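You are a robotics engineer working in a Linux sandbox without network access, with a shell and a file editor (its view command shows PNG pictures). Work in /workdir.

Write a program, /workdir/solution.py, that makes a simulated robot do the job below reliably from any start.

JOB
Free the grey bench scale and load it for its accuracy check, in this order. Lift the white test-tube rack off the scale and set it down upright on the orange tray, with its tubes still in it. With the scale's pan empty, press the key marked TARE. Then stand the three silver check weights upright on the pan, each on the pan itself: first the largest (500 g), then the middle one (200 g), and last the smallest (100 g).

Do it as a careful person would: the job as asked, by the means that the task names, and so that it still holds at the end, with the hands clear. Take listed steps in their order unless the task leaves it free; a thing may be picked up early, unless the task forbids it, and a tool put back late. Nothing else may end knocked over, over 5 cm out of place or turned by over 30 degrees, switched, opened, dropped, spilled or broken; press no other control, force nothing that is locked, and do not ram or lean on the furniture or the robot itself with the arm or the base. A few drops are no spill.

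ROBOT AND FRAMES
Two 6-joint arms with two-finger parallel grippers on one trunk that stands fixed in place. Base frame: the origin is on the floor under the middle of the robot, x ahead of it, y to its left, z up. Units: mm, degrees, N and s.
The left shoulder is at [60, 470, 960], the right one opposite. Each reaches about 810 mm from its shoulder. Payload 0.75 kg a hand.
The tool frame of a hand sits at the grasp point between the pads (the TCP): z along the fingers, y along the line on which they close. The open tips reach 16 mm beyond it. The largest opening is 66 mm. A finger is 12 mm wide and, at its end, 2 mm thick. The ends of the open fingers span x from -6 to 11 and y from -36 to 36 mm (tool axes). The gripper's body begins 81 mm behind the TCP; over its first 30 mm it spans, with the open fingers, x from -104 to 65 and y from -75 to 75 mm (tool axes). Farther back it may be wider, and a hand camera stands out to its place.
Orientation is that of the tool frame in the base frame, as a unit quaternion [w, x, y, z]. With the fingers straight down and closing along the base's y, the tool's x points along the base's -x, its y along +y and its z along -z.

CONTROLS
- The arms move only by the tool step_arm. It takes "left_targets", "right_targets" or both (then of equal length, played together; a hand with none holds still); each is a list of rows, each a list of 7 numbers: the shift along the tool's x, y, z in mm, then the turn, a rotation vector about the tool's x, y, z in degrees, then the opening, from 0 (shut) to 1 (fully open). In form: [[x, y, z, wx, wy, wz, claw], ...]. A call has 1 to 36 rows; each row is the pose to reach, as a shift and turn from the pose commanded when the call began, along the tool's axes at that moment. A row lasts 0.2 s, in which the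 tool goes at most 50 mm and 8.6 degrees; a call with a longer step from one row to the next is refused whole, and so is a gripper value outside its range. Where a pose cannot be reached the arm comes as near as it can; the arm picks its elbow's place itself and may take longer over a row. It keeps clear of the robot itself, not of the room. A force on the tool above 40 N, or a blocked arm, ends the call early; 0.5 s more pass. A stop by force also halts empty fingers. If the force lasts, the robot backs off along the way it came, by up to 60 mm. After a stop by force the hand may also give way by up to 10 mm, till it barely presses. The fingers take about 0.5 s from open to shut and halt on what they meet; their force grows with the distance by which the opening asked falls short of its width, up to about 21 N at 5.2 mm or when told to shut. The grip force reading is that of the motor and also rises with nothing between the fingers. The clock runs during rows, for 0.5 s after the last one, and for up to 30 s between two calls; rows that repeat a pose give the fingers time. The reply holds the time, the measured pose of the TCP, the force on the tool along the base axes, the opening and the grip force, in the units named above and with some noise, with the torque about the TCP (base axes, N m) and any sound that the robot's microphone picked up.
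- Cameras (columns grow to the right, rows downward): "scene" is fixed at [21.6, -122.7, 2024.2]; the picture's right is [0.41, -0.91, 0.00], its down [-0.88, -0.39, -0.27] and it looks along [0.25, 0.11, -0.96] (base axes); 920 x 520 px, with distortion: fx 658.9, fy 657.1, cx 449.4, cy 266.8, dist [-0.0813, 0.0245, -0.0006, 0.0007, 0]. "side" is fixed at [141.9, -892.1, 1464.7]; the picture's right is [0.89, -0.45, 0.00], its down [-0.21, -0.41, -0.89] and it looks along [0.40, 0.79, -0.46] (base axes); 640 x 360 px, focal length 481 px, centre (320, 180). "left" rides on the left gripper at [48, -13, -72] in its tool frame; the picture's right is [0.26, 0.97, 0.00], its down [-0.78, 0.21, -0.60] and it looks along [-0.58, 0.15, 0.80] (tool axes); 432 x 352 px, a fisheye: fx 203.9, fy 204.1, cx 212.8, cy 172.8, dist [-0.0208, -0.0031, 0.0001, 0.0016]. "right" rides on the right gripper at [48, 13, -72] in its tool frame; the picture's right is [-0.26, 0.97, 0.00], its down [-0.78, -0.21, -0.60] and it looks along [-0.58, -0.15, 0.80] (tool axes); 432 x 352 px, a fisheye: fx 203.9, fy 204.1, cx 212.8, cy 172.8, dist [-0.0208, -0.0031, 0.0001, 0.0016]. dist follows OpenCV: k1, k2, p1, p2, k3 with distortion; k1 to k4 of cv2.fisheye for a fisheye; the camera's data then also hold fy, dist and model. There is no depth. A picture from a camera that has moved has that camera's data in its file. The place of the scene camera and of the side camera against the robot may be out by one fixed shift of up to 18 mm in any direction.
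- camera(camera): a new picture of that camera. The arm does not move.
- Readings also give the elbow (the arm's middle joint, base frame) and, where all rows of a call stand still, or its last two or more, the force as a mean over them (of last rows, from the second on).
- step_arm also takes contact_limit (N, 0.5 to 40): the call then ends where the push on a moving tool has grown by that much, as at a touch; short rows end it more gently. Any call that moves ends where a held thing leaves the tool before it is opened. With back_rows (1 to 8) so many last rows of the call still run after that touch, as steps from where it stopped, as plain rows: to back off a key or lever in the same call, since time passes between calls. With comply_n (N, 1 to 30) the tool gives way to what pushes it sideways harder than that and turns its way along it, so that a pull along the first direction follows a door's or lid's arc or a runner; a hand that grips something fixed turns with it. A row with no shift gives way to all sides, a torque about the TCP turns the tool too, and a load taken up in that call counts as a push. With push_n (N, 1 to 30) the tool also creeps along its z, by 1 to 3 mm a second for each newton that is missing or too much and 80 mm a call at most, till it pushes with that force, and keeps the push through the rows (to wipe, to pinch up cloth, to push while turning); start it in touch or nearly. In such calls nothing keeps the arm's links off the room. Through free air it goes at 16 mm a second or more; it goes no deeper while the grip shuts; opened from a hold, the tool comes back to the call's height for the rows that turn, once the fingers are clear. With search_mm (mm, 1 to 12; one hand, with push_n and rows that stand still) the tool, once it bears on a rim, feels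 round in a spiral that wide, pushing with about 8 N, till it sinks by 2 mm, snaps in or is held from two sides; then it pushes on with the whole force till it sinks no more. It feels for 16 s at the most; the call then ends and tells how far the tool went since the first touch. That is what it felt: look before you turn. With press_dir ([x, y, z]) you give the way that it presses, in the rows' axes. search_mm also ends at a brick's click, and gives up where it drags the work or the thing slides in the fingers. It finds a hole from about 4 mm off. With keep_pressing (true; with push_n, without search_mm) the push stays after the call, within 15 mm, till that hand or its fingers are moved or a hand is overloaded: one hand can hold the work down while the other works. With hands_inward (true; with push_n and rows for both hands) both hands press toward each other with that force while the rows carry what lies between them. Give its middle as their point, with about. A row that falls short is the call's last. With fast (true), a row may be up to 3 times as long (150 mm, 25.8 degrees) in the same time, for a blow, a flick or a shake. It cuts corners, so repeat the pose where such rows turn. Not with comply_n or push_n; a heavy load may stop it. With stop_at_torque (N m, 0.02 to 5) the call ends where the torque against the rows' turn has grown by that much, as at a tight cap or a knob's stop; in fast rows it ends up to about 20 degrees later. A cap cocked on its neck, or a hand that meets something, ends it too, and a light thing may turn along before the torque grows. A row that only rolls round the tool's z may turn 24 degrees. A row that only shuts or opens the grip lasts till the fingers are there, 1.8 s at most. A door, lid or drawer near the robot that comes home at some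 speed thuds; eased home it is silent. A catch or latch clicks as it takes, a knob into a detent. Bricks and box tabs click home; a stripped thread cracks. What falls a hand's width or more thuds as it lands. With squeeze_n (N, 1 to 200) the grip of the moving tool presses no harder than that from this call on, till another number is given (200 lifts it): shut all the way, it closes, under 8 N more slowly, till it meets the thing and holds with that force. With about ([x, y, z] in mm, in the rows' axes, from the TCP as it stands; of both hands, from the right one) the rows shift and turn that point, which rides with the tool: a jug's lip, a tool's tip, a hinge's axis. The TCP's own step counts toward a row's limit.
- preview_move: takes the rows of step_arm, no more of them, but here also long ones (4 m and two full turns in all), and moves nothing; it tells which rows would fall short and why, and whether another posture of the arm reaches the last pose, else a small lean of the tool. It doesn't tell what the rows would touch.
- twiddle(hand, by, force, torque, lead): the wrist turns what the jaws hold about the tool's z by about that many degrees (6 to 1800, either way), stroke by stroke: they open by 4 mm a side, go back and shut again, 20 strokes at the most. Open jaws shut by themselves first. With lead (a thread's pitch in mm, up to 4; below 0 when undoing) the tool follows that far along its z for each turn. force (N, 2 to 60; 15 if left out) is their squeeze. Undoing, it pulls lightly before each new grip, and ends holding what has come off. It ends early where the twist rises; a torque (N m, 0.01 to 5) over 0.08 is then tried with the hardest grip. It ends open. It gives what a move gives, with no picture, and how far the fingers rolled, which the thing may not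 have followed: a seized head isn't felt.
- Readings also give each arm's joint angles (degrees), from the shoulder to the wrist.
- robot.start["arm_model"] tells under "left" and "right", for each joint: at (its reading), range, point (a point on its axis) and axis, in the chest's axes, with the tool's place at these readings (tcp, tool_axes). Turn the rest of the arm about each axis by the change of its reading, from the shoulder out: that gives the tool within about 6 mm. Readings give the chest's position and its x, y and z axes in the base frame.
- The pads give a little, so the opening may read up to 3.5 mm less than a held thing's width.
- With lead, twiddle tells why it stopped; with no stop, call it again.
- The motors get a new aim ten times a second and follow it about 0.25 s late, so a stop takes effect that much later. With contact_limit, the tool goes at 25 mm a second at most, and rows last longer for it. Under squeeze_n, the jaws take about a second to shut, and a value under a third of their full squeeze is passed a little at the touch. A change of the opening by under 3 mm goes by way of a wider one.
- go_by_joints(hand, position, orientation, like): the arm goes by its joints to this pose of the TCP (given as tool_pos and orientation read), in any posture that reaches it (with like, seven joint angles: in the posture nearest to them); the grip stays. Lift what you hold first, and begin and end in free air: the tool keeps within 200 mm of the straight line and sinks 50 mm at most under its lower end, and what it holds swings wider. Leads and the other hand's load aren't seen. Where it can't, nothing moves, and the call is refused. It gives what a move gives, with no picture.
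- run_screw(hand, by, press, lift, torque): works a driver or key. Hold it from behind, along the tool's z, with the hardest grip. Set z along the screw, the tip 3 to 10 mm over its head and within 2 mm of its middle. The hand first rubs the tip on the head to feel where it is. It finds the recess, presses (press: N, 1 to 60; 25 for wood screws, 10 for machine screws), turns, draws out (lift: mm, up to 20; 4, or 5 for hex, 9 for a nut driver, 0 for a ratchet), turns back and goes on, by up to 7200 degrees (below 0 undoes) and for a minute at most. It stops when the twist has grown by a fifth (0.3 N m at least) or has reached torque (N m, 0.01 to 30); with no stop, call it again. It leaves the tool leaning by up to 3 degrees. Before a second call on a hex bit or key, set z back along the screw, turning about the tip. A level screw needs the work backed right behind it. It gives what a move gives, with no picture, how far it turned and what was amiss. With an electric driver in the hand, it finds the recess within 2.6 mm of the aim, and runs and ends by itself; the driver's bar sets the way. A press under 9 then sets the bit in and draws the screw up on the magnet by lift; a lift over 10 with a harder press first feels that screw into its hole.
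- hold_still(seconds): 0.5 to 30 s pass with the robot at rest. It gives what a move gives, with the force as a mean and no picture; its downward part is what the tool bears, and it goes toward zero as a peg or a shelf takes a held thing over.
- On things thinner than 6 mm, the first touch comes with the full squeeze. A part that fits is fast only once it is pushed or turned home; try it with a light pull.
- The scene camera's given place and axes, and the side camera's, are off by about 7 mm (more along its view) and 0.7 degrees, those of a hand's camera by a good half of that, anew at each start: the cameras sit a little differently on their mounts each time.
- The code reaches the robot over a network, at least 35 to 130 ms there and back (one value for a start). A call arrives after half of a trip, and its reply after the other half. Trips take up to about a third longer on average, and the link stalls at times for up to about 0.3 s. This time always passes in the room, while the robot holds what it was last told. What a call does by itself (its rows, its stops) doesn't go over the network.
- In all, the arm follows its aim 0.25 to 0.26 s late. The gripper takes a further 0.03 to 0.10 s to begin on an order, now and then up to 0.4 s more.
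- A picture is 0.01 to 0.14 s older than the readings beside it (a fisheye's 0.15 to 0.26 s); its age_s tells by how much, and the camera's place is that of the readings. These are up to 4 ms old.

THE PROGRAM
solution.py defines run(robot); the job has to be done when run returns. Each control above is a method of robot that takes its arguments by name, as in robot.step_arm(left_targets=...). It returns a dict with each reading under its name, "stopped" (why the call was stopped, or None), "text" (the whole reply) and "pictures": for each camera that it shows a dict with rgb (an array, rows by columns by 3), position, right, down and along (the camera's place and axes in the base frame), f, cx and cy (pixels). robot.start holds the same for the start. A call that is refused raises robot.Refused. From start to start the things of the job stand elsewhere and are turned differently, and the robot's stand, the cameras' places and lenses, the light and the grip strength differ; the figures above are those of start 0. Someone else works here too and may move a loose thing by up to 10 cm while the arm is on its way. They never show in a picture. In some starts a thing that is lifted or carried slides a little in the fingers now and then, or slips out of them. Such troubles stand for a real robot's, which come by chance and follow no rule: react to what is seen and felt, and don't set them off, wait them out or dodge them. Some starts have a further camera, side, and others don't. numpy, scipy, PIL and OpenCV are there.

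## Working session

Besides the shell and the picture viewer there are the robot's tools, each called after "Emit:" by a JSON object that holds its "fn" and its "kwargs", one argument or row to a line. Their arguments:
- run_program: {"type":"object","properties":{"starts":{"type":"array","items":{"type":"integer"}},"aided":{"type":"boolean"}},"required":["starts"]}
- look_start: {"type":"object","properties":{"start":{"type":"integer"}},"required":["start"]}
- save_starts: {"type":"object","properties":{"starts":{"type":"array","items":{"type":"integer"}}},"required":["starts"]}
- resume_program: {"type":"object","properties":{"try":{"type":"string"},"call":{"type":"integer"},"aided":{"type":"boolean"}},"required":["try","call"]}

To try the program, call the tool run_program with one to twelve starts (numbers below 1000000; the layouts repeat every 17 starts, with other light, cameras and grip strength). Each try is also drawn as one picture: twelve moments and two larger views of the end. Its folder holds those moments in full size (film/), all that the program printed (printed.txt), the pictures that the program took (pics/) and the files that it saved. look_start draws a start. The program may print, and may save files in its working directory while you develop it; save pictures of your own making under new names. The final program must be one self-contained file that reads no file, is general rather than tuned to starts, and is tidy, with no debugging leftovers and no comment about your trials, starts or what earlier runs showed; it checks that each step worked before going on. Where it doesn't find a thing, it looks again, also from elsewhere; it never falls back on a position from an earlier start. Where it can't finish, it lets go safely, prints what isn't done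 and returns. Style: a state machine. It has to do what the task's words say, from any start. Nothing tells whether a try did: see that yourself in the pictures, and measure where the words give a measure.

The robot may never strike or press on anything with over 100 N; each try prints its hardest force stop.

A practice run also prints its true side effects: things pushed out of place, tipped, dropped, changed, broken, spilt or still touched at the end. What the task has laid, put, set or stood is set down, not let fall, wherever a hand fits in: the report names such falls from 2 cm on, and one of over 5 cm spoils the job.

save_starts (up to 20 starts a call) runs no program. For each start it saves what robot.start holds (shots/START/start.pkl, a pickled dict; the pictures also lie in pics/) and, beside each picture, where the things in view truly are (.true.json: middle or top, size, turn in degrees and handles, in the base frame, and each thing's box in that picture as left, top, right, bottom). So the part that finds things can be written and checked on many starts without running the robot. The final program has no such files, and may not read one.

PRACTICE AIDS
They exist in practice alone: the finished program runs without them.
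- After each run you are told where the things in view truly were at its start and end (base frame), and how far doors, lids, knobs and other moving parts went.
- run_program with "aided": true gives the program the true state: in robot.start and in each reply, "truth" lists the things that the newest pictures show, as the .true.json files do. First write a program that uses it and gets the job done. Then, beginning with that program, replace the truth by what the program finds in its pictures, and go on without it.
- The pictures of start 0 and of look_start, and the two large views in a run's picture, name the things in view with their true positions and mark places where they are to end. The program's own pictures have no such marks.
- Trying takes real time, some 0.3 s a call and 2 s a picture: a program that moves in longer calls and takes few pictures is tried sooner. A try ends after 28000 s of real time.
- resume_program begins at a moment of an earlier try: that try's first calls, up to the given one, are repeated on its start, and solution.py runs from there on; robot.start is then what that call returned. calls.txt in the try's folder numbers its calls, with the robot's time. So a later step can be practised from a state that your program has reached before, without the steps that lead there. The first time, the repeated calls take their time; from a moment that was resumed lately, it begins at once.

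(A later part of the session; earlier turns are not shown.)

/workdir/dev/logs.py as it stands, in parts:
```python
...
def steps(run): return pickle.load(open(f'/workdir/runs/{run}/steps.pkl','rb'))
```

Emit:
{"fn": "run_program", "kwargs": {
  "starts": [52,59,55,53,61,62,63,64,65,66,67,68],
  "aided": true
}}

```text
start 52: the program ran to its end; ended at 468 s after 238 calls; force stops 0; side effects: none; picture: runs/022_start52/film.png
truly, at the start (base frame, mm): test-tube rack middle [460.0, -165.0, 997.0], turned 180.0 degrees; orange tray middle [458.0, 274.0, 859.0], turned -172.0 degrees; tare key middle [250.0, -234.0, 902.0], slid to -0.0 (shut 0.0, open 2.0); large check weight middle [361.0, -480.0, 884.0], turned 101.0 degrees; scale pan top [430.0, -165.0, 961.0], turned -90.0 degrees; middle check weight middle [622.0, -425.0, 875.0], turned 16.0 degrees; small check weight middle [316.0, 68.0, 870.0], turned 95.0 degrees; tube cap middle [408.0, -195.0, 1079.0], turned -133.0 degrees; tube cap middle [450.0, -274.0, 1079.0], turned -135.0 degrees; empty tube middle [408.0, -195.0, 1024.0], turned -133.0 degrees; waste tube middle [450.0, -274.0, 1024.0], turned -135.0 degrees; tube cap middle [450.0, -155.0, 1079.0], turned 152.0 degrees; tube cap middle [491.0, -215.0, 1079.0], turned 134.0 degrees; empty tube middle [450.0, -155.0, 1024.0], turned 152.0 degrees; balance tube middle [491.0, -215.0, 1024.0], turned 134.0 degrees; tube cap middle [512.0, -155.0, 1079.0], turned 130.0 degrees
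truly, at the end (base frame, mm): test-tube rack middle [461.0, 266.0, 889.0], turned -170.0 degrees; orange tray middle [458.0, 274.0, 859.0], turned -172.0 degrees; tare key middle [250.0, -234.0, 902.0], slid to -0.0 (shut 0.0, open 2.0); large check weight middle [451.0, -74.0, 996.0], turned 145.0 degrees; scale pan top [430.0, -165.0, 961.0], turned -90.0 degrees; middle check weight middle [372.0, -73.0, 987.0], turned 83.0 degrees; small check weight middle [454.0, -162.0, 982.0], turned 116.0 degrees; stirring rod middle [305.0, -800.0, 853.0], turned -84.0 degrees
truly, parts that move: tare key slides from 0 (shut) to 2 (open) mm: -0 at the start, -0 to 1.5 on the way, -0 at the end; scale power key slides from 0 (shut) to 2 (open) mm: -0 at the start, -0 to -0 on the way, -0 at the end; cell light button slides from 0 (shut) to 2 (open) mm: -0 at the start, -0 to -0 on the way, -0 at the end; top drawer slides from 0 (shut) to 475 (open) mm: 0 at the start, 0 to 0 on the way, 0 at the end; second drawer slides from 0 (shut) to 475 (open) mm: 0 at the start, 0 to 0 on the way, 0 at the end; vortex mixer key slides from 0 (shut) to 2 (open) mm: -0 at the start, -0 to -0 on the way, -0 at the end; vortex cup slides from 0 (shut) to 3 (open) mm: -0 at the start, -0 to -0 on the way, -0 at the end
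The scale is tared and loaded.
calls 238

start 59: the program ran to its end; ended at 439 s after 222 calls; force stops 0; side effects: none; picture: runs/022_start59/film.png
truly, at the start (base frame, mm): test-tube rack middle [510.0, -140.0, 997.0], turned 180.0 degrees; orange tray middle [496.0, 223.0, 859.0], turned -12.0 degrees; tare key middle [300.0, -209.0, 902.0], slid to -0.0 (shut 0.0, open 2.0); large check weight middle [492.0, -481.0, 884.0], turned 119.0 degrees; scale pan top [480.0, -140.0, 961.0], turned -90.0 degrees; middle check weight middle [578.0, -356.0, 875.0], turned 118.0 degrees; small check weight middle [335.0, 187.0, 870.0], turned 108.0 degrees; tube cap middle [458.0, -170.0, 1079.0], turned -133.0 degrees; tube cap middle [500.0, -249.0, 1079.0], turned -135.0 degrees; empty tube middle [458.0, -170.0, 1024.0], turned -133.0 degrees; waste tube middle [500.0, -249.0, 1024.0], turned -135.0 degrees; tube cap middle [500.0, -130.0, 1079.0], turned 152.0 degrees; tube cap middle [541.0, -190.0, 1079.0], turned 134.0 degrees; empty tube middle [500.0, -130.0, 1024.0], turned 152.0 degrees; balance tube middle [541.0, -190.0, 1024.0], turned 134.0 degrees; tube cap middle [562.0, -130.0, 1079.0], turned 130.0 degrees
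truly, at the end (base frame, mm): test-tube rack middle [498.0, 218.0, 889.0], turned 169.0 degrees; orange tray middle [496.0, 223.0, 859.0], turned -12.0 degrees; tare key middle [300.0, -209.0, 902.0], slid to -0.0 (shut 0.0, open 2.0); large check weight middle [498.0, -96.0, 996.0], turned 164.0 degrees; scale pan top [480.0, -140.0, 961.0], turned -90.0 degrees; middle check weight middle [461.0, -186.0, 987.0], turned 95.0 degrees; small check weight middle [423.0, -53.0, 982.0], turned 86.0 degrees; stirring rod middle [355.0, -850.0, 853.0], turned -84.0 degrees
truly, parts that move: tare key slides from 0 (shut) to 2 (open) mm: -0 at the start, -0 to 1.5 on the way, -0 at the end; scale power key slides from 0 (shut) to 2 (open) mm: -0 at the start, -0 to -0 on the way, -0 at the end; cell light button slides from 0 (shut) to 2 (open) mm: -0 at the start, -0 to -0 on the way, -0 at the end; top drawer slides from 0 (shut) to 475 (open) mm: 0 at the start, 0 to 0 on the way, 0 at the end; second drawer slides from 0 (shut) to 475 (open) mm: 0 at the start, 0 to 0 on the way, 0 at the end
The scale is tared and loaded.
calls 222

start 55: the program ran to its end; ended at 624 s after 316 calls; force stops 0; side effects: none; picture: runs/022_start55/film.png
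truly, at the start (base frame, mm): test-tube rack middle [510.0, -320.0, 997.0], turned -180.0 degrees; orange tray middle [514.0, 121.0, 859.0], turned -80.0 degrees; tare key middle [300.0, -389.0, 902.0], slid to -0.0 (shut 0.0, open 2.0); large check weight middle [545.0, -528.0, 884.0], turned -107.0 degrees; scale pan top [480.0, -320.0, 961.0], turned -90.0 degrees; middle check weight middle [644.0, -579.0, 875.0], turned -78.0 degrees; small check weight middle [426.0, -143.0, 870.0], turned 26.0 degrees; tube cap middle [458.0, -350.0, 1079.0], turned -133.0 degrees; empty tube middle [458.0, -350.0, 1024.0], turned -133.0 degrees; tube cap middle [500.0, -310.0, 1079.0], turned 152.0 degrees; tube cap middle [500.0, -429.0, 1079.0], turned -135.0 degrees; empty tube middle [500.0, -310.0, 1024.0], turned 152.0 degrees; tube cap middle [541.0, -370.0, 1079.0], turned 134.0 degrees; waste tube middle [500.0, -429.0, 1024.0], turned -135.0 degrees; scale power key middle [300.0, -245.0, 902.0], slid to -0.0 (shut 0.0, open 2.0); monitor power button middle [597.0, 484.0, 950.0], slid to -0.0 (shut 0.0, open 2.0)
truly, at the end (base frame, mm): test-tube rack middle [514.0, 121.0, 889.0], turned -80.0 degrees; orange tray middle [514.0, 121.0, 859.0], turned -80.0 degrees; tare key middle [300.0, -389.0, 902.0], slid to -0.0 (shut 0.0, open 2.0); large check weight middle [500.0, -409.0, 996.0], turned -153.0 degrees; scale pan top [480.0, -320.0, 961.0], turned -90.0 degrees; middle check weight middle [503.0, -274.0, 987.0], turned -56.0 degrees; small check weight middle [462.0, -317.0, 982.0], turned 116.0 degrees
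truly, parts that move: tare key slides from 0 (shut) to 2 (open) mm: -0 at the start, -0 to 1.5 on the way, -0 at the end; scale power key slides from 0 (shut) to 2 (open) mm: -0 at the start, -0 to -0 on the way, -0 at the end; monitor power button slides from 0 (shut) to 2 (open) mm: -0 at the start, -0 to -0 on the way, -0 at the end; cell light button slides from 0 (shut) to 2 (open) mm: -0 at the start, -0 to -0 on the way, -0 at the end; top drawer slides from 0 (shut) to 475 (open) mm: 0 at the start, 0 to 0 on the way, 0 at the end; second drawer slides from 0 (shut) to 475 (open) mm: 0 at the start, 0 to 0 on the way, 0 at the end; vortex mixer key slides from 0 (shut) to 2 (open) mm: -0 at the start, -0 to -0 on the way, -0 at the end; vortex cup slides from 0 (shut) to 3 (open) mm: -0 at the start, -0 to -0 on the way, -0 at the end
[88] carry_rack: the left hand stopped in row 3 (left hand): the held thing left the tool; the commanded pose is now the measured one
[129] carry_rack: the left hand stopped in row 7 (left hand): the held thing left the tool; the commanded pose is now the measured one
The scale is tared and loaded.
calls 316

start 53: the program ran to its end; ended at 452 s after 226 calls; force stops 0; side effects: none; picture: runs/022_start53/film.png
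truly, at the start (base frame, mm): test-tube rack middle [460.0, -214.0, 997.0], turned 180.0 degrees; orange tray middle [484.0, 168.0, 859.0], turned 94.0 degrees; tare key middle [250.0, -283.0, 902.0], slid to -0.0 (shut 0.0, open 2.0); large check weight middle [398.0, -549.0, 884.0], turned -111.0 degrees; scale pan top [430.0, -214.0, 961.0], turned -90.0 degrees; middle check weight middle [455.0, -481.0, 875.0], turned 35.0 degrees; small check weight middle [294.0, 75.0, 870.0], turned 45.0 degrees; tube cap middle [408.0, -244.0, 1079.0], turned -133.0 degrees; tube cap middle [450.0, -323.0, 1079.0], turned -135.0 degrees; empty tube middle [408.0, -244.0, 1024.0], turned -133.0 degrees; tube cap middle [450.0, -204.0, 1079.0], turned 152.0 degrees; waste tube middle [450.0, -323.0, 1024.0], turned -135.0 degrees; tube cap middle [491.0, -264.0, 1079.0], turned 134.0 degrees; empty tube middle [450.0, -204.0, 1024.0], turned 152.0 degrees; balance tube middle [491.0, -264.0, 1024.0], turned 134.0 degrees; tube cap middle [512.0, -204.0, 1079.0], turned 130.0 degrees
truly, at the end (base frame, mm): test-tube rack middle [484.0, 172.0, 889.0], turned -85.0 degrees; orange tray middle [484.0, 168.0, 859.0], turned 94.0 degrees; tare key middle [250.0, -283.0, 902.0], slid to -0.0 (shut 0.0, open 2.0); large check weight middle [449.0, -299.0, 996.0], turned -65.0 degrees; scale pan top [430.0, -214.0, 961.0], turned -90.0 degrees; middle check weight middle [450.0, -165.0, 987.0], turned 75.0 degrees; small check weight middle [370.0, -210.0, 982.0], turned 21.0 degrees
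truly, parts that move: tare key slides from 0 (shut) to 2 (open) mm: -0 at the start, -0 to 1.5 on the way, -0 at the end; scale power key slides from 0 (shut) to 2 (open) mm: -0 at the start, -0 to -0 on the way, -0 at the end; cell light button slides from 0 (shut) to 2 (open) mm: -0 at the start, -0 to -0 on the way, -0 at the end; top drawer slides from 0 (shut) to 475 (open) mm: 0 at the start, 0 to 0 on the way, 0 at the end; second drawer slides from 0 (shut) to 475 (open) mm: 0 at the start, 0 to 0 on the way, 0 at the end
The scale is tared and loaded.
calls 226

start 61: the program ran to its end; ended at 647 s after 223 calls; force stops 0; side effects: none; picture: runs/022_start61/film.png
truly, at the start (base frame, mm): test-tube rack middle [510.0, 501.0, 997.0], turned -180.0 degrees; orange tray middle [500.0, 831.0, 859.0], turned 0.0 degrees; tare key middle [300.0, 432.0, 902.0], slid to -0.0 (shut 0.0, open 2.0); large check weight middle [321.0, 301.0, 884.0], turned 117.0 degrees; scale pan top [480.0, 501.0, 961.0], turned -90.0 degrees; middle check weight middle [663.0, 322.0, 875.0], turned -54.0 degrees; small check weight middle [364.0, 845.0, 870.0], turned 138.0 degrees; spray bottle trigger middle [533.0, -570.0, 1075.0], turned to -0.0 degrees (shut 0.0, open 20.0); sponge middle [365.0, -445.0, 866.0]; bottle cap middle [580.0, -460.0, 976.0], turned -90.0 degrees; scale power key middle [300.0, 576.0, 902.0], slid to -0.0 (shut 0.0, open 2.0); spray bottle middle [570.0, -570.0, 985.0], turned 0.0 degrees; measuring cylinder middle [580.0, -345.0, 975.0], turned -90.0 degrees; waste bottle middle [580.0, -460.0, 917.0], turned -90.0 degrees; tube cap middle [458.0, 471.0, 1079.0], turned -133.0 degrees; tube cap middle [500.0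, 511.0, 1079.0], turned 152.0 degrees
truly, at the end (base frame, mm): test-tube rack middle [500.0, 833.0, 889.0], turned -180.0 degrees; orange tray middle [500.0, 831.0, 859.0], turned 0.0 degrees; tare key middle [300.0, 432.0, 902.0], slid to -0.0 (shut 0.0, open 2.0); large check weight middle [421.0, 590.0, 996.0], turned -153.0 degrees; scale pan top [480.0, 501.0, 961.0], turned -90.0 degrees; middle check weight middle [642.0, 379.0, 875.0], turned -67.0 degrees; small check weight middle [364.0, 845.0, 870.0], turned 138.0 degrees; scale power key middle [300.0, 576.0, 902.0], slid to -0.0 (shut 0.0, open 2.0); tube cap middle [448.0, 803.0, 971.0], turned -133.0 degrees; empty tube middle [448.0, 803.0, 916.0], turned -133.0 degrees; tube cap middle [490.0, 724.0, 971.0], turned -135.0 degrees
truly, parts that move: tare key slides from 0 (shut) to 2 (open) mm: -0 at the start, -0 to 1.5 on the way, -0 at the end; spray bottle trigger turns from 0 (shut) to 20 (open) degrees: -0 at the start, -0 to -0 on the way, -0 at the end; scale power key slides from 0 (shut) to 2 (open) mm: -0 at the start, -0 to -0 on the way, -0 at the end; centrifuge start key slides from 0 (shut) to 2 (open) mm: -0 at the start, -0 to -0 on the way, -0 at the end; centrifuge stop key slides from 0 (shut) to 2 (open) mm: -0 at the start, -0 to -0 on the way, -0 at the end; cell light button slides from 0 (shut) to 2 (open) mm: -0 at the start, -0 to -0 on the way, -0 at the end; top drawer slides from 0 (shut) to 475 (open) mm: 0 at the start, 0 to 0 on the way, 0 at the end; second drawer slides from 0 (shut) to 475 (open) mm: 0 at the start, 0 to 0 on the way, 0 at the end
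[130] take_weight: the middle weight is not where it was seen
[135] take_weight: the middle weight is out of reach
[137] take_weight: the middle weight is out of reach
[142] take_weight: the middle weight is not where it was seen
[147] take_weight: the middle weight is out of reach
[176] find_weights: weights not found: middle
[179] take_weight: the middle weight is out of reach
[181] take_weight: the middle weight is out of reach
[186] take_weight: the middle weight is not where it was seen
[191] take_weight: the middle weight is out of reach
[220] find_weights: weights not found: middle
[223] take_weight: the middle weight is out of reach
Not done: standing the middle weight on the pan, standing the small weight on the pan
calls 223

start 62: the program ran to its end; ended at 462 s after 236 calls; force stops 0; side effects: none; picture: runs/022_start62/film.png
truly, at the start (base frame, mm): test-tube rack middle [510.0, -135.0, 997.0], turned -180.0 degrees; orange tray middle [552.0, 245.0, 859.0], turned -164.0 degrees; tare key middle [300.0, -204.0, 902.0], slid to -0.0 (shut 0.0, open 2.0); large check weight middle [322.0, -403.0, 884.0], turned -142.0 degrees; scale pan top [480.0, -135.0, 961.0], turned -90.0 degrees; middle check weight middle [634.0, -437.0, 875.0], turned 22.0 degrees; small check weight middle [335.0, 112.0, 870.0], turned 23.0 degrees; tube cap middle [458.0, -165.0, 1079.0], turned -133.0 degrees; tube cap middle [500.0, -244.0, 1079.0], turned -135.0 degrees; empty tube middle [458.0, -165.0, 1024.0], turned -133.0 degrees; tube cap middle [500.0, -125.0, 1079.0], turned 152.0 degrees; waste tube middle [500.0, -244.0, 1024.0], turned -135.0 degrees; tube cap middle [541.0, -185.0, 1079.0], turned 134.0 degrees; empty tube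 middle [500.0, -125.0, 1024.0], turned 152.0 degrees; balance tube middle [541.0, -185.0, 1024.0], turned 134.0 degrees; tube cap middle [562.0, -125.0, 1079.0], turned 130.0 degrees
truly, at the end (base frame, mm): test-tube rack middle [554.0, 244.0, 889.0], turned -164.0 degrees; orange tray middle [552.0, 245.0, 859.0], turned -164.0 degrees; tare key middle [300.0, -204.0, 902.0], slid to -0.0 (shut 0.0, open 2.0); large check weight middle [500.0, -45.0, 996.0], turned -164.0 degrees; scale pan top [480.0, -135.0, 961.0], turned -90.0 degrees; middle check weight middle [420.0, -47.0, 987.0], turned 66.0 degrees; small check weight middle [503.0, -133.0, 982.0], turned 24.0 degrees; stirring rod middle [355.0, -850.0, 853.0], turned -84.0 degrees
truly, parts that move: tare key slides from 0 (shut) to 2 (open) mm: -0 at the start, -0 to 1.5 on the way, -0 at the end; scale power key slides from 0 (shut) to 2 (open) mm: -0 at the start, -0 to -0 on the way, -0 at the end; cell light button slides from 0 (shut) to 2 (open) mm: -0 at the start, -0 to -0 on the way, -0 at the end; top drawer slides from 0 (shut) to 475 (open) mm: 0 at the start, 0 to 0 on the way, 0 at the end; second drawer slides from 0 (shut) to 475 (open) mm: 0 at the start, 0 to 0 on the way, 0 at the end; vortex cup slides from 0 (shut) to 3 (open) mm: -0 at the start, -0 to -0 on the way, -0 at the end; vortex mixer key slides from 0 (shut) to 2 (open) mm: -0 at the start, -0 to -0 on the way, -0 at the end
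The scale is tared and loaded.
calls 236

start 63: the program ran to its end; ended at 447 s after 243 calls; force stops 0; side effects: none; picture: runs/022_start63/film.png
truly, at the start (base frame, mm): test-tube rack middle [410.0, -185.0, 997.0], turned 180.0 degrees; orange tray middle [400.0, 145.0, 859.0], turned 0.0 degrees; tare key middle [200.0, -254.0, 902.0], slid to -0.0 (shut 0.0, open 2.0); large check weight middle [441.0, -461.0, 884.0], turned 131.0 degrees; middle check weight middle [532.0, -485.0, 875.0], turned 105.0 degrees; small check weight middle [255.0, 61.0, 870.0], turned 5.0 degrees; tube cap middle [400.0, -294.0, 1079.0], turned -135.0 degrees; tube cap middle [358.0, -215.0, 1079.0], turned -133.0 degrees; waste tube middle [400.0, -294.0, 1024.0], turned -135.0 degrees; tube cap middle [441.0, -235.0, 1079.0], turned 134.0 degrees; empty tube middle [358.0, -215.0, 1024.0], turned -133.0 degrees; tube cap middle [400.0, -175.0, 1079.0], turned 152.0 degrees; balance tube middle [441.0, -235.0, 1024.0], turned 134.0 degrees; empty tube middle [400.0, -175.0, 1024.0], turned 152.0 degrees; tube cap middle [462.0, -175.0, 1079.0], turned 130.0 degrees; empty tube middle [462.0, -175.0, 1024.0], turned 130.0 degrees
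truly, at the end (base frame, mm): test-tube rack middle [401.0, 146.0, 889.0], turned -179.0 degrees; orange tray middle [400.0, 145.0, 859.0], turned 0.0 degrees; tare key middle [200.0, -254.0, 902.0], slid to -0.0 (shut 0.0, open 2.0); large check weight middle [402.0, -275.0, 996.0], turned 152.0 degrees; scale pan top [380.0, -185.0, 961.0], turned -90.0 degrees; middle check weight middle [404.0, -139.0, 987.0], turned 128.0 degrees; small check weight middle [324.0, -182.0, 982.0], turned 25.0 degrees
truly, parts that move: tare key slides from 0 (shut) to 2 (open) mm: -0 at the start, -0 to 1.6 on the way, -0 at the end; scale power key slides from 0 (shut) to 2 (open) mm: -0 at the start, -0 to -0 on the way, -0 at the end; monitor power button slides from 0 (shut) to 2 (open) mm: -0 at the start, -0 to -0 on the way, -0 at the end; cell light button slides from 0 (shut) to 2 (open) mm: -0 at the start, -0 to -0 on the way, -0 at the end; top drawer slides from 0 (shut) to 475 (open) mm: 0 at the start, 0 to 0 on the way, 0 at the end
The scale is tared and loaded.
calls 243

start 64: the program ran to its end; ended at 1108 s after 484 calls; force stops 10, the hardest at 40 N; side effects: none; picture: runs/022_start64/film.png
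truly, at the start (base frame, mm): test-tube rack middle [541.0, 180.0, 997.0], turned -180.0 degrees; orange tray middle [533.0, 545.0, 859.0], turned 0.0 degrees; tare key middle [331.0, 111.0, 902.0], slid to -0.0 (shut 0.0, open 2.0); large check weight middle [412.0, -110.0, 884.0], turned -66.0 degrees; scale pan top [511.0, 180.0, 961.0], turned -90.0 degrees; middle check weight middle [588.0, -52.0, 875.0], turned -9.0 degrees; small check weight middle [330.0, 436.0, 870.0], turned -9.0 degrees; tube cap middle [489.0, 150.0, 1079.0], turned -133.0 degrees; scale power key middle [331.0, 255.0, 902.0], slid to -0.0 (shut 0.0, open 2.0); tube cap middle [531.0, 190.0, 1079.0], turned 152.0 degrees; empty tube middle [489.0, 150.0, 1024.0], turned -133.0 degrees; stirring rod middle [305.0, -500.0, 853.0], turned -84.0 degrees; empty tube middle [531.0, 190.0, 1024.0], turned 152.0 degrees; lab beaker middle [520.0, -470.0, 897.0], turned -90.0 degrees; tube cap middle [593.0, 190.0, 1079.0], turned 130.0 degrees; tube cap middle [572.0, 130.0, 1079.0], turned 134.0 degrees
truly, at the end (base frame, mm): test-tube rack middle [533.0, 545.0, 889.0], turned 180.0 degrees; orange tray middle [533.0, 545.0, 859.0], turned 0.0 degrees; tare key middle [331.0, 111.0, 902.0], slid to -0.0 (shut 0.0, open 2.0); large check weight middle [449.0, 136.0, 996.0], turned 64.0 degrees; scale pan top [511.0, 180.0, 961.0], turned -90.0 degrees; middle check weight middle [451.0, 88.0, 987.0], turned 142.0 degrees; small check weight middle [494.0, 226.0, 982.0], turned -22.0 degrees; sponge middle [315.0, -795.0, 866.0]; spray bottle trigger middle [483.0, -920.0, 1075.0], turned to -0.0 degrees (shut 0.0, open 20.0)
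truly, parts that move: tare key slides from 0 (shut) to 2 (open) mm: -0 at the start, -0 to 1.5 on the way, -0 at the end; scale power key slides from 0 (shut) to 2 (open) mm: -0 at the start, -0 to -0 on the way, -0 at the end; cell light button slides from 0 (shut) to 2 (open) mm: -0 at the start, -0 to -0 on the way, -0 at the end; top drawer slides from 0 (shut) to 475 (open) mm: 0 at the start, 0 to 0 on the way, 0 at the end; second drawer slides from 0 (shut) to 475 (open) mm: 0 at the start, 0 to 0 on the way, 0 at the end; vortex mixer key slides from 0 (shut) to 2 (open) mm: -0 at the start, -0 to -0 on the way, -0 at the end; vortex cup slides from 0 (shut) to 3 (open) mm: -0 at the start, -0 to -0 on the way, -0 at the end; monitor power button slides from 0 (shut) to 2 (open) mm: -0 at the start, -0 to -0 on the way, -0 at the end
[8] take_rack: what the left hand sees does not agree with its readings
[14] take_rack: what the left hand sees does not agree with its readings
[57] carry_rack: the left hand stopped in row 4 (left hand): the held thing left the tool; the commanded pose is now the measured one
[179] take_weight: the left hand fell short
[180] carry_weight: the left hand stopped in row 2 (left hand): the force on the tool passed its limit at 40 N (the readings are from after the stop); the commanded pose is now the measured one
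[181] carry_weight: the left hand stopped in row 5 (left hand): the force on the tool passed its limit at 40 N (the readings are from after the stop); the commanded pose is now the measured one
[182] carry_weight: the left hand fell short
[224] find_weights: weights not found: large
[253] carry_weight: the right hand stopped in row 5 (right hand): the force on the tool passed its limit at 40 N (the readings are from after the stop); the commanded pose is now the measured one
[254] carry_weight: the right hand stopped in row 3 (right hand): the force on the tool passed its limit at 40 N (the readings are from after the stop); the commanded pose is now the measured one
[258] set_weight: the right hand stopped in row 3 (right hand): the force on the tool passed its limit at 40 N (the readings are from after the stop); the commanded pose is now the measured one
[260] carry_weight: the right hand stopped in row 6 (right hand): the force on the tool passed its limit at 40 N (the readings are from after the stop); the commanded pose is now the measured one
[318] set_weight: the right hand stopped in row 3 (right hand): the force on the tool passed its limit at 40 N (the readings are from after the stop); the commanded pose is now the measured one
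[323] set_weight: the right hand stopped in row 2 (right hand): the force on the tool passed its limit at 40 N (the readings are from after the stop); the commanded pose is now the measured one
[328] set_weight: the right hand stopped in row 2 (right hand): the force on the tool passed its limit at 40 N (the readings are from after the stop); the commanded pose is now the measured one
[329] carry_weight: the right hand fell short
[375] find_weights: weights not found: middle
The scale is tared and loaded.
calls 484

start 65: the program ran to its end; ended at 446 s after 228 calls; force stops 0; side effects: none; picture: runs/022_start65/film.png
truly, at the start (base frame, mm): test-tube rack middle [510.0, -161.0, 997.0], turned 180.0 degrees; orange tray middle [500.0, 169.0, 859.0], turned 0.0 degrees; tare key middle [300.0, -230.0, 902.0], slid to -0.0 (shut 0.0, open 2.0); large check weight middle [396.0, -475.0, 884.0], turned 120.0 degrees; scale pan top [480.0, -161.0, 961.0], turned -90.0 degrees; middle check weight middle [455.0, -473.0, 875.0], turned -161.0 degrees; small check weight middle [364.0, 202.0, 870.0], turned -35.0 degrees; tube cap middle [458.0, -191.0, 1079.0], turned -133.0 degrees; tube cap middle [500.0, -270.0, 1079.0], turned -135.0 degrees; empty tube middle [458.0, -191.0, 1024.0], turned -133.0 degrees; waste tube middle [500.0, -270.0, 1024.0], turned -135.0 degrees; tube cap middle [500.0, -151.0, 1079.0], turned 152.0 degrees; tube cap middle [541.0, -211.0, 1079.0], turned 134.0 degrees; empty tube middle [500.0, -151.0, 1024.0], turned 152.0 degrees; balance tube middle [541.0, -211.0, 1024.0], turned 134.0 degrees; tube cap middle [562.0, -151.0, 1079.0], turned 130.0 degrees
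truly, at the end (base frame, mm): test-tube rack middle [500.0, 166.0, 889.0], turned -180.0 degrees; orange tray middle [500.0, 169.0, 859.0], turned 0.0 degrees; tare key middle [300.0, -230.0, 902.0], slid to -0.0 (shut 0.0, open 2.0); large check weight middle [459.0, -159.0, 996.0], turned 166.0 degrees; scale pan top [480.0, -161.0, 961.0], turned -90.0 degrees; middle check weight middle [459.0, -250.0, 987.0], turned -115.0 degrees; small check weight middle [422.0, -75.0, 982.0], turned -103.0 degrees
truly, parts that move: tare key slides from 0 (shut) to 2 (open) mm: -0 at the start, -0 to 1.5 on the way, -0 at the end; scale power key slides from 0 (shut) to 2 (open) mm: -0 at the start, -0 to -0 on the way, -0 at the end; cell light button slides from 0 (shut) to 2 (open) mm: -0 at the start, -0 to -0 on the way, -0 at the end; top drawer slides from 0 (shut) to 475 (open) mm: 0 at the start, 0 to 0 on the way, 0 at the end; second drawer slides from 0 (shut) to 475 (open) mm: 0 at the start, 0 to 0 on the way, 0 at the end
The scale is tared and loaded.
calls 228

start 66: the program ran to its end; ended at 742 s after 315 calls; force stops 4, the hardest at 40 N; side effects: none; picture: runs/022_start66/film.png
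truly, at the start (base frame, mm): test-tube rack middle [510.0, 188.0, 997.0], turned -180.0 degrees; orange tray middle [528.0, 528.0, 859.0], turned -173.0 degrees; tare key middle [300.0, 119.0, 902.0], slid to -0.0 (shut 0.0, open 2.0); large check weight middle [316.0, -2.0, 884.0], turned 95.0 degrees; scale pan top [480.0, 188.0, 961.0], turned -90.0 degrees; middle check weight middle [520.0, -61.0, 875.0], turned -95.0 degrees; small check weight middle [347.0, 501.0, 870.0], turned -78.0 degrees; tube cap middle [458.0, 158.0, 1079.0], turned -133.0 degrees; tube cap middle [500.0, 198.0, 1079.0], turned 152.0 degrees; empty tube middle [458.0, 158.0, 1024.0], turned -133.0 degrees; scale power key middle [300.0, 263.0, 902.0], slid to -0.0 (shut 0.0, open 2.0); empty tube middle [500.0, 198.0, 1024.0], turned 152.0 degrees; tube cap middle [562.0, 198.0, 1079.0], turned 130.0 degrees; tube cap middle [541.0, 138.0, 1079.0], turned 134.0 degrees; tube cap middle [500.0, 79.0, 1079.0], turned -135.0 degrees; empty tube middle [562.0, 198.0, 1024.0], turned 130.0 degrees
truly, at the end (base frame, mm): test-tube rack middle [525.0, 527.0, 889.0], turned -173.0 degrees; orange tray middle [528.0, 528.0, 859.0], turned -173.0 degrees; tare key middle [300.0, 119.0, 902.0], slid to -0.0 (shut 0.0, open 2.0); large check weight middle [501.0, 90.0, 996.0], turned 35.0 degrees; scale pan top [480.0, 188.0, 961.0], turned -90.0 degrees; middle check weight middle [420.0, 96.0, 987.0], turned -94.0 degrees; small check weight middle [462.0, 188.0, 982.0], turned -123.0 degrees; stirring rod middle [355.0, -650.0, 853.0], turned -84.0 degrees
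truly, parts that move: tare key slides from 0 (shut) to 2 (open) mm: -0 at the start, -0 to 1.5 on the way, -0 at the end; scale power key slides from 0 (shut) to 2 (open) mm: -0 at the start, -0 to -0 on the way, -0 at the end; cell light button slides from 0 (shut) to 2 (open) mm: -0 at the start, -0 to -0 on the way, -0 at the end; top drawer slides from 0 (shut) to 475 (open) mm: 0 at the start, 0 to 0 on the way, 0 at the end; second drawer slides from 0 (shut) to 475 (open) mm: 0 at the start, 0 to 0 on the way, 0 at the end; vortex mixer key slides from 0 (shut) to 2 (open) mm: -0 at the start, -0 to -0 on the way, -0 at the end; monitor power button slides from 0 (shut) to 2 (open) mm: -0 at the start, -0 to -0 on the way, -0 at the end; vortex cup slides from 0 (shut) to 3 (open) mm: -0 at the start, -0 to -0 on the way, -0 at the end
[89] take_weight: the large weight is not where it was seen
[115] carry_weight: the left hand stopped in row 5 (left hand): the force on the tool passed its limit at 40 N (the readings are from after the stop); the commanded pose is now the measured one
[116] carry_weight: the left hand stopped in row 6 (left hand): the force on the tool passed its limit at 40 N (the readings are from after the stop); the commanded pose is now the measured one
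[118] carry_weight: the left hand stopped in row 6 (left hand): the force on the tool passed its limit at 40 N (the readings are from after the stop); the commanded pose is now the measured one
[119] carry_weight: the left hand stopped in row 4 (left hand): the force on the tool passed its limit at 40 N (the readings are from after the stop); the commanded pose is now the measured one
[167] find_weights: weights not found: large
The scale is tared and loaded.
calls 315

start 67: the program ran to its end; ended at 443 s after 226 calls; force stops 0; side effects: none; picture: runs/022_start67/film.png
truly, at the start (base frame, mm): test-tube rack middle [460.0, -103.0, 997.0], turned -180.0 degrees; orange tray middle [515.0, 253.0, 859.0], turned 174.0 degrees; tare key middle [250.0, -172.0, 902.0], slid to -0.0 (shut 0.0, open 2.0); large check weight middle [476.0, -369.0, 884.0], turned 69.0 degrees; scale pan top [430.0, -103.0, 961.0], turned -90.0 degrees; middle check weight middle [562.0, -425.0, 875.0], turned 101.0 degrees; small check weight middle [288.0, 140.0, 870.0], turned -34.0 degrees; tube cap middle [408.0, -133.0, 1079.0], turned -133.0 degrees; tube cap middle [450.0, -212.0, 1079.0], turned -135.0 degrees; empty tube middle [408.0, -133.0, 1024.0], turned -133.0 degrees; tube cap middle [450.0, -93.0, 1079.0], turned 152.0 degrees; waste tube middle [450.0, -212.0, 1024.0], turned -135.0 degrees; tube cap middle [491.0, -153.0, 1079.0], turned 134.0 degrees; empty tube middle [450.0, -93.0, 1024.0], turned 152.0 degrees; balance tube middle [491.0, -153.0, 1024.0], turned 134.0 degrees; tube cap middle [512.0, -93.0, 1079.0], turned 130.0 degrees
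truly, at the end (base frame, mm): test-tube rack middle [518.0, 252.0, 889.0], turned 174.0 degrees; orange tray middle [515.0, 253.0, 859.0], turned 174.0 degrees; tare key middle [250.0, -172.0, 902.0], slid to -0.0 (shut 0.0, open 2.0); large check weight middle [450.0, -57.0, 996.0], turned 88.0 degrees; scale pan top [430.0, -103.0, 961.0], turned -90.0 degrees; middle check weight middle [411.0, -147.0, 987.0], turned 147.0 degrees; small check weight middle [373.0, -13.0, 982.0], turned -33.0 degrees; stirring rod middle [305.0, -900.0, 853.0], turned -84.0 degrees
truly, parts that move: tare key slides from 0 (shut) to 2 (open) mm: -0 at the start, -0 to 1.5 on the way, -0 at the end; scale power key slides from 0 (shut) to 2 (open) mm: -0 at the start, -0 to -0 on the way, -0 at the end; cell light button slides from 0 (shut) to 2 (open) mm: -0 at the start, -0 to -0 on the way, -0 at the end; top drawer slides from 0 (shut) to 475 (open) mm: 0 at the start, 0 to 0 on the way, 0 at the end; vortex mixer key slides from 0 (shut) to 2 (open) mm: -0 at the start, -0 to -0 on the way, -0 at the end; vortex cup slides from 0 (shut) to 3 (open) mm: -0 at the start, -0 to -0 on the way, -0 at the end
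The scale is tared and loaded.
calls 226

start 68: the program ran to its end; ended at 605 s after 305 calls; force stops 0; side effects: none; picture: runs/022_start68/film.png
truly, at the start (base frame, mm): test-tube rack middle [510.0, -158.0, 997.0], turned -180.0 degrees; orange tray middle [508.0, 254.0, 859.0], turned -99.0 degrees; tare key middle [300.0, -227.0, 902.0], slid to -0.0 (shut 0.0, open 2.0); large check weight middle [531.0, -424.0, 884.0], turned -43.0 degrees; scale pan top [480.0, -158.0, 961.0], turned -90.0 degrees; middle check weight middle [611.0, -437.0, 875.0], turned -29.0 degrees; small check weight middle [329.0, 75.0, 870.0], turned -156.0 degrees; tube cap middle [458.0, -188.0, 1079.0], turned -133.0 degrees; tube cap middle [500.0, -267.0, 1079.0], turned -135.0 degrees; empty tube middle [458.0, -188.0, 1024.0], turned -133.0 degrees; tube cap middle [500.0, -148.0, 1079.0], turned 152.0 degrees; waste tube middle [500.0, -267.0, 1024.0], turned -135.0 degrees; tube cap middle [541.0, -208.0, 1079.0], turned 134.0 degrees; empty tube middle [500.0, -148.0, 1024.0], turned 152.0 degrees; balance tube middle [541.0, -208.0, 1024.0], turned 134.0 degrees; tube cap middle [562.0, -148.0, 1079.0], turned 130.0 degrees
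truly, at the end (base frame, mm): test-tube rack middle [518.0, 250.0, 889.0], turned -99.0 degrees; orange tray middle [508.0, 254.0, 859.0], turned -99.0 degrees; tare key middle [300.0, -227.0, 902.0], slid to -0.0 (shut 0.0, open 2.0); large check weight middle [419.0, -247.0, 996.0], turned -21.0 degrees; scale pan top [480.0, -158.0, 961.0], turned -90.0 degrees; middle check weight middle [501.0, -68.0, 987.0], turned 16.0 degrees; small check weight middle [419.0, -66.0, 982.0], turned -154.0 degrees
truly, parts that move: tare key slides from 0 (shut) to 2 (open) mm: -0 at the start, -0 to 1.5 on the way, -0 at the end; scale power key slides from 0 (shut) to 2 (open) mm: -0 at the start, -0 to -0 on the way, -0 at the end; monitor power button slides from 0 (shut) to 2 (open) mm: -0 at the start, -0 to -0 on the way, -0 at the end; cell light button slides from 0 (shut) to 2 (open) mm: -0 at the start, -0 to -0 on the way, -0 at the end; top drawer slides from 0 (shut) to 475 (open) mm: 0 at the start, 0 to 0 on the way, 0 at the end; vortex mixer key slides from 0 (shut) to 2 (open) mm: -0 at the start, -0 to -0 on the way, -0 at the end
[268] take_weight: the small weight is not where it was seen
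The scale is tared and loaded.
calls 305
```

```bash
cd /workdir/dev; for s in 64 66; do cat ../runs/022_start$s/trace.txt; echo; done; cat > t_64.py <<'E'
from logs import *
run=sys.argv[1]; a,b=int(sys.argv[2]),int(sys.argv[3]); h=sys.argv[4]
for s in steps(run):
    if a<=s['n']<=b: print(s['n'],s['state'],np.array(s[h+'_tool_pos']),np.array(s[h+'_joint angles']),'w',s[h+'_grip_width'],'F',np.array(s[h+'_force']),'el',np.array(s[h+'_elbow']),(s['stopped'] or '')[:30],s.get('heard') or '')
E
python t_64.py 022_start66 100 135 left
```

```text
survey@0 find_weights@3 take_rack@4 recover@8 survey@8 find_weights@9 take_rack@10 recover@14 survey@14 find_weights@15 take_rack@16 take_rack@22 take_rack@25 carry_rack@53 recover@57 survey@59 find_weights@62 take_rack@63 carry_rack@98 set_rack@107 survey@132 find_weights@135 press_tare@136 survey@156 find_weights@159 take_weight@160 recover@179 carry_weight@179 recover@180 carry_weight@180 recover@181 carry_weight@181 recover@182 start_over@182 survey@190 find_weights@191 recover@224 survey@224 find_weights@226 take_weight@227 take_weight@230 carry_weight@243 recover@253 carry_weight@253 recover@254 carry_weight@254 set_weight@255 recover@258 carry_weight@258 recover@260 start_over@260 survey@267 find_weights@268 take_weight@269 carry_weight@284 set_weight@285 survey@293 find_weights@297 take_weight@298 carry_weight@311 set_weight@317 recover@318 carry_weight@318 set_weight@320 recover@323 carry_weight@323 set_weight@325 recover@328 carry_weight@328 recover@329 start_over@329 survey@341 find_weights@342 recover@375 survey@375 find_weights@377 take_weight@378 carry_weight@396 set_weight@401 survey@411 find_weights@414 take_weight@415 carry_weight@430 set_weight@438 survey@444 find_weights@448 take_weight@449 carry_weight@465 set_weight@472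 survey@480 find_weights@483
[('tray', 17.5), ('tray', 17.1), ('tray', 1.1), ('scale', 2.3), ('rack 62', 3.1), ('rack 25', 3.3), ('key', 3.1), ('large', 3.0), ('scale', 0.8), ('large', 0.8), ('large', 3.1), ('middle', 1.2), ('middle', 0.9), ('middle', 0.9), ('small', 3.1)]
survey@0 find_weights@3 take_rack@4 take_rack@8 take_rack@11 carry_rack@39 set_rack@48 survey@64 find_weights@67 press_tare@68 survey@79 find_weights@82 take_weight@83 take_weight@86 recover@89 survey@90 find_weights@94 take_weight@95 take_weight@100 carry_weight@113 recover@115 carry_weight@115 recover@116 carry_weight@116 recover@118 carry_weight@118 recover@119 start_over@119 survey@134 find_weights@135 recover@167 survey@167 find_weights@170 take_weight@171 carry_weight@186 set_weight@189 survey@197 find_weights@201 take_weight@202 carry_weight@217 set_weight@224 survey@230 find_weights@235 take_weight@236 carry_weight@251 set_weight@257 survey@272 find_weights@276 take_weight@277 carry_weight@292 set_weight@301 survey@310 find_weights@314
[('tray', 1.7), ('scale', 3.5), ('rack 62', 3.3), ('rack 25', 3.2), ('key', 3.4), ('scale', 1.6), ('large', 3.3), ('large', 1.6), ('large', 1.7), ('middle', 2.6), ('small', 3.4)]
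100 take_weight [327.3 -38.8 960.4] [ 72.3  33.1   0.   67.6 -33.7  64.3  63.6] w 56.8 F [-0.3  0.9  1.1] el [ 125.5  267.9 1179.3]  
101 take_weight [342.  -37.1 954.7] [62.3 32.2  0.  65.8 -4.7 60.7  6.1] w 56.8 F [ 1.  -3.3  6.4] el [ 160.4  283.5 1181.5]  
103 take_weight [351.6 -50.9 917.8] [61.9 37.3  0.  64.1 -3.9 57.1  5.7] w 56.8 F [-11.4  18.2  -0.1] el [ 166.9  267.5 1161.6]  
105 take_weight [360.5 -63.9 887.9] [61.7 42.4  0.  60.9 -4.  54.9  5.6] w 56.8 F [-9.2 17.7  2.2] el [ 178.7  252.7 1143.6]  
106 take_weight [359.8 -62.4 884.1] [61.7 42.3  0.  61.5 -4.1 54.6  5.6] w 56.8 F [  7.  -11.1   3.4] el [ 178.7  252.7 1143.6]  
107 take_weight [358.2 -61.3 883.4] [61.9 42.3  0.  61.7 -4.6 54.9  5.6] w 56.8 F [ 2.5 -2.9 -3. ] el [ 176.3  253.9 1141.6]  
108 take_weight [358.6 -61.1 883.9] [61.7 42.3  0.  61.5 -4.  55.2  5.6] w 56.8 F [-3.8  5.6 -6.1] el [ 176.3  254.1 1141.4]  
109 take_weight [359.6 -61.4 885. ] [61.7 42.3  0.  61.4 -4.2 55.   5.6] w 56.8 F [ 10.  -18.8  -2.2] el [ 176.3  254.1 1141.4]  
110 take_weight [360.5 -61.4 887.2] [61.7 42.   0.  61.6 -4.5 54.7  5.7] w 56.8 F [ 13.8 -24.4  -1.2] el [ 176.9  256.3 1142.4]  
111 take_weight [358.6 -61.7 887.5] [61.8 41.8  0.  61.9 -4.4 54.6  5.7] w 35.8 F [ 3.  -2.9 -1. ] el [ 174.2  254.5 1145.1]  
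112 take_weight [357.4 -61.2 893.9] [61.9 41.8  0.  60.5 -4.1 56.9  5.3] w 35.8 F [  3.8  -7.3 -12.1] el [ 175.1  254.4 1144.7]  
113 take_weight [358.2 -61.8 905.8] [61.9 40.9  0.  59.9 -4.1 57.6  5.2] w 35.8 F [  9.1 -15.5 -10.1] el [ 172.4  258.4 1147.7]  
114 carry_weight [358.9 -60.9 937.8] [61.8 40.9  0.  53.4 -4.  65.7  4.8] w 35.8 F [ 11.3 -17.7 -17.2] el [ 172.4  258.4 1147.7]  
115 carry_weight [356.3 -61.6 971.3] [61.9 40.9  0.  46.9 -3.3 72.4  3.6] w 35.8 F [ 1.8 -4.8  1.4] el [ 172.4  258.4 1147.7] stopped in row 5 (left hand):  
116 carry_weight [386.9 -26.4 934.8] [57.7 40.1  0.  54.6 -3.4 68.9  3.8] w 35.8 F [-15.   21.9  -9.9] el [ 187.9  266.8 1152.9] stopped in row 6 (left hand):  
117 carry_weight [386.4 -28.4 991.9] [57.8 40.6  0.  42.9 -3.  79.8  2.8] w 35.8 F [-12.3  18.8 -11. ] el [ 188.8  265.1 1149.6]  
118 carry_weight [396.5 -13.  998.1] [56.2 41.7  0.  39.2 -3.1 85.2  2.3] w 35.8 F [ 2.8 -3.3 -0.6] el [ 196.8  266.5 1143.3] stopped in row 6 (left hand):  
119 carry_weight [389.   -2.6 974.2] [56.3 40.6  0.  45.4 -3.2 83.6  2.4] w 35.8 F [-12.7  19.9 -10.7] el [ 191.4  269.1 1148.1] stopped in row 4 (left hand):  
120 start_over [365.4 -52.6 966.5] [60.8 40.1  0.  49.2 -3.4 71.3  3.9] w 35.8 F [ 13.1 -21.6   0.4] el [ 177.4  262.8 1150.4]  
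121 start_over [363.8 -51.6 957.1] [60.8 40.1  0.  51.1 -3.4 69.9  4. ] w 35.8 F [ 15.2 -25.8   0.5] el [ 176.5  263.9 1154.3]  
122 start_over [363.8 -52.2 954.5] [60.9 40.   0.  51.6 -3.5 69.2  4.1] w 35.8 F [ 11.4 -20.7  -2.2] el [ 174.   258.9 1151.1]  
123 start_over [363.  -50.3 945.8] [60.9 39.9  0.  53.4 -3.6 67.9  4.1] w 35.8 F [ 12.4 -20.9  -3. ] el [ 174.   258.9 1151.1]  
124 start_over [362.8 -49.9 939.8] [60.9 39.9  0.  54.6 -3.6 66.8  4.1] w 35.8 F [ 13.2 -21.   -1.1] el [ 174.   258.9 1151.1]  
125 start_over [362.7 -50.4 937.5] [60.9 39.9  0.  55.1 -3.6 66.   4.4] w 35.8 F [ 0.5 -0.9 -7.3] el [ 174.   258.9 1151.1]  
126 start_over [362.3 -50.1 933.4] [60.9 39.8  0.  56.  -3.6 65.2  4.5] w 35.8 F [  9.3 -15.4  -0.5] el [ 174.   258.9 1151.1]  
127 start_over [361.6 -49.5 930.4] [60.9 39.8  0.  56.6 -3.5 64.7  4.6] w 35.8 F [ 5.5 -9.8 -1. ] el [ 174.   258.9 1151.1]  
128 start_over [360.9 -46.9 922.3] [60.9 39.8  0.  58.1 -3.7 63.7  4.5] w 35.8 F [  7.5 -14.1  -0.1] el [ 176.6  262.7 1152.1]  
129 start_over [361.3 -48.1 921.6] [60.9 39.8  0.  58.4 -3.8 63.1  4.6] w 35.8 F [  5.6 -10.    0.4] el [ 173.3  259.8 1152.8]  
130 start_over [361.8 -48.4 921.8] [60.9 39.8  0.  58.4 -3.8 62.9  4.9] w 56.7 F [-2.1  4.9 -5.1] el [ 173.3  259.8 1152.8]  
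131 start_over [344.9 -31.2 986.6] [61.7 32.1  0.  59.5 -3.8 68.9  5.1] w 56.7 F [ 11.6 -21.6   0. ] el [ 161.8  283.7 1182.6]  
132 start_over [ 143.4  679.2 1179. ] [-68.4 -32.1   0.   97.8   0.1  96.7  -4.4] w 56.7 F [4.  7.9 9.4] el [  18.9  367.5 1241.8]  
133 start_over [  84.2  721.  1183.6] [-85.7 -26.5   0.   93.    1.5  96.8  -6.6] w 56.7 F [-2.9 -8.2 -9.5] el [  54.3  390.  1256. ]  
134 start_over [  84.5  723.  1184.4] [-85.7 -26.1   0.   92.6   1.5  96.8  -6.6] w 66.0 F [ 1.6 -6.  -8.8] el [  51.9  392.9 1256.9]  
```

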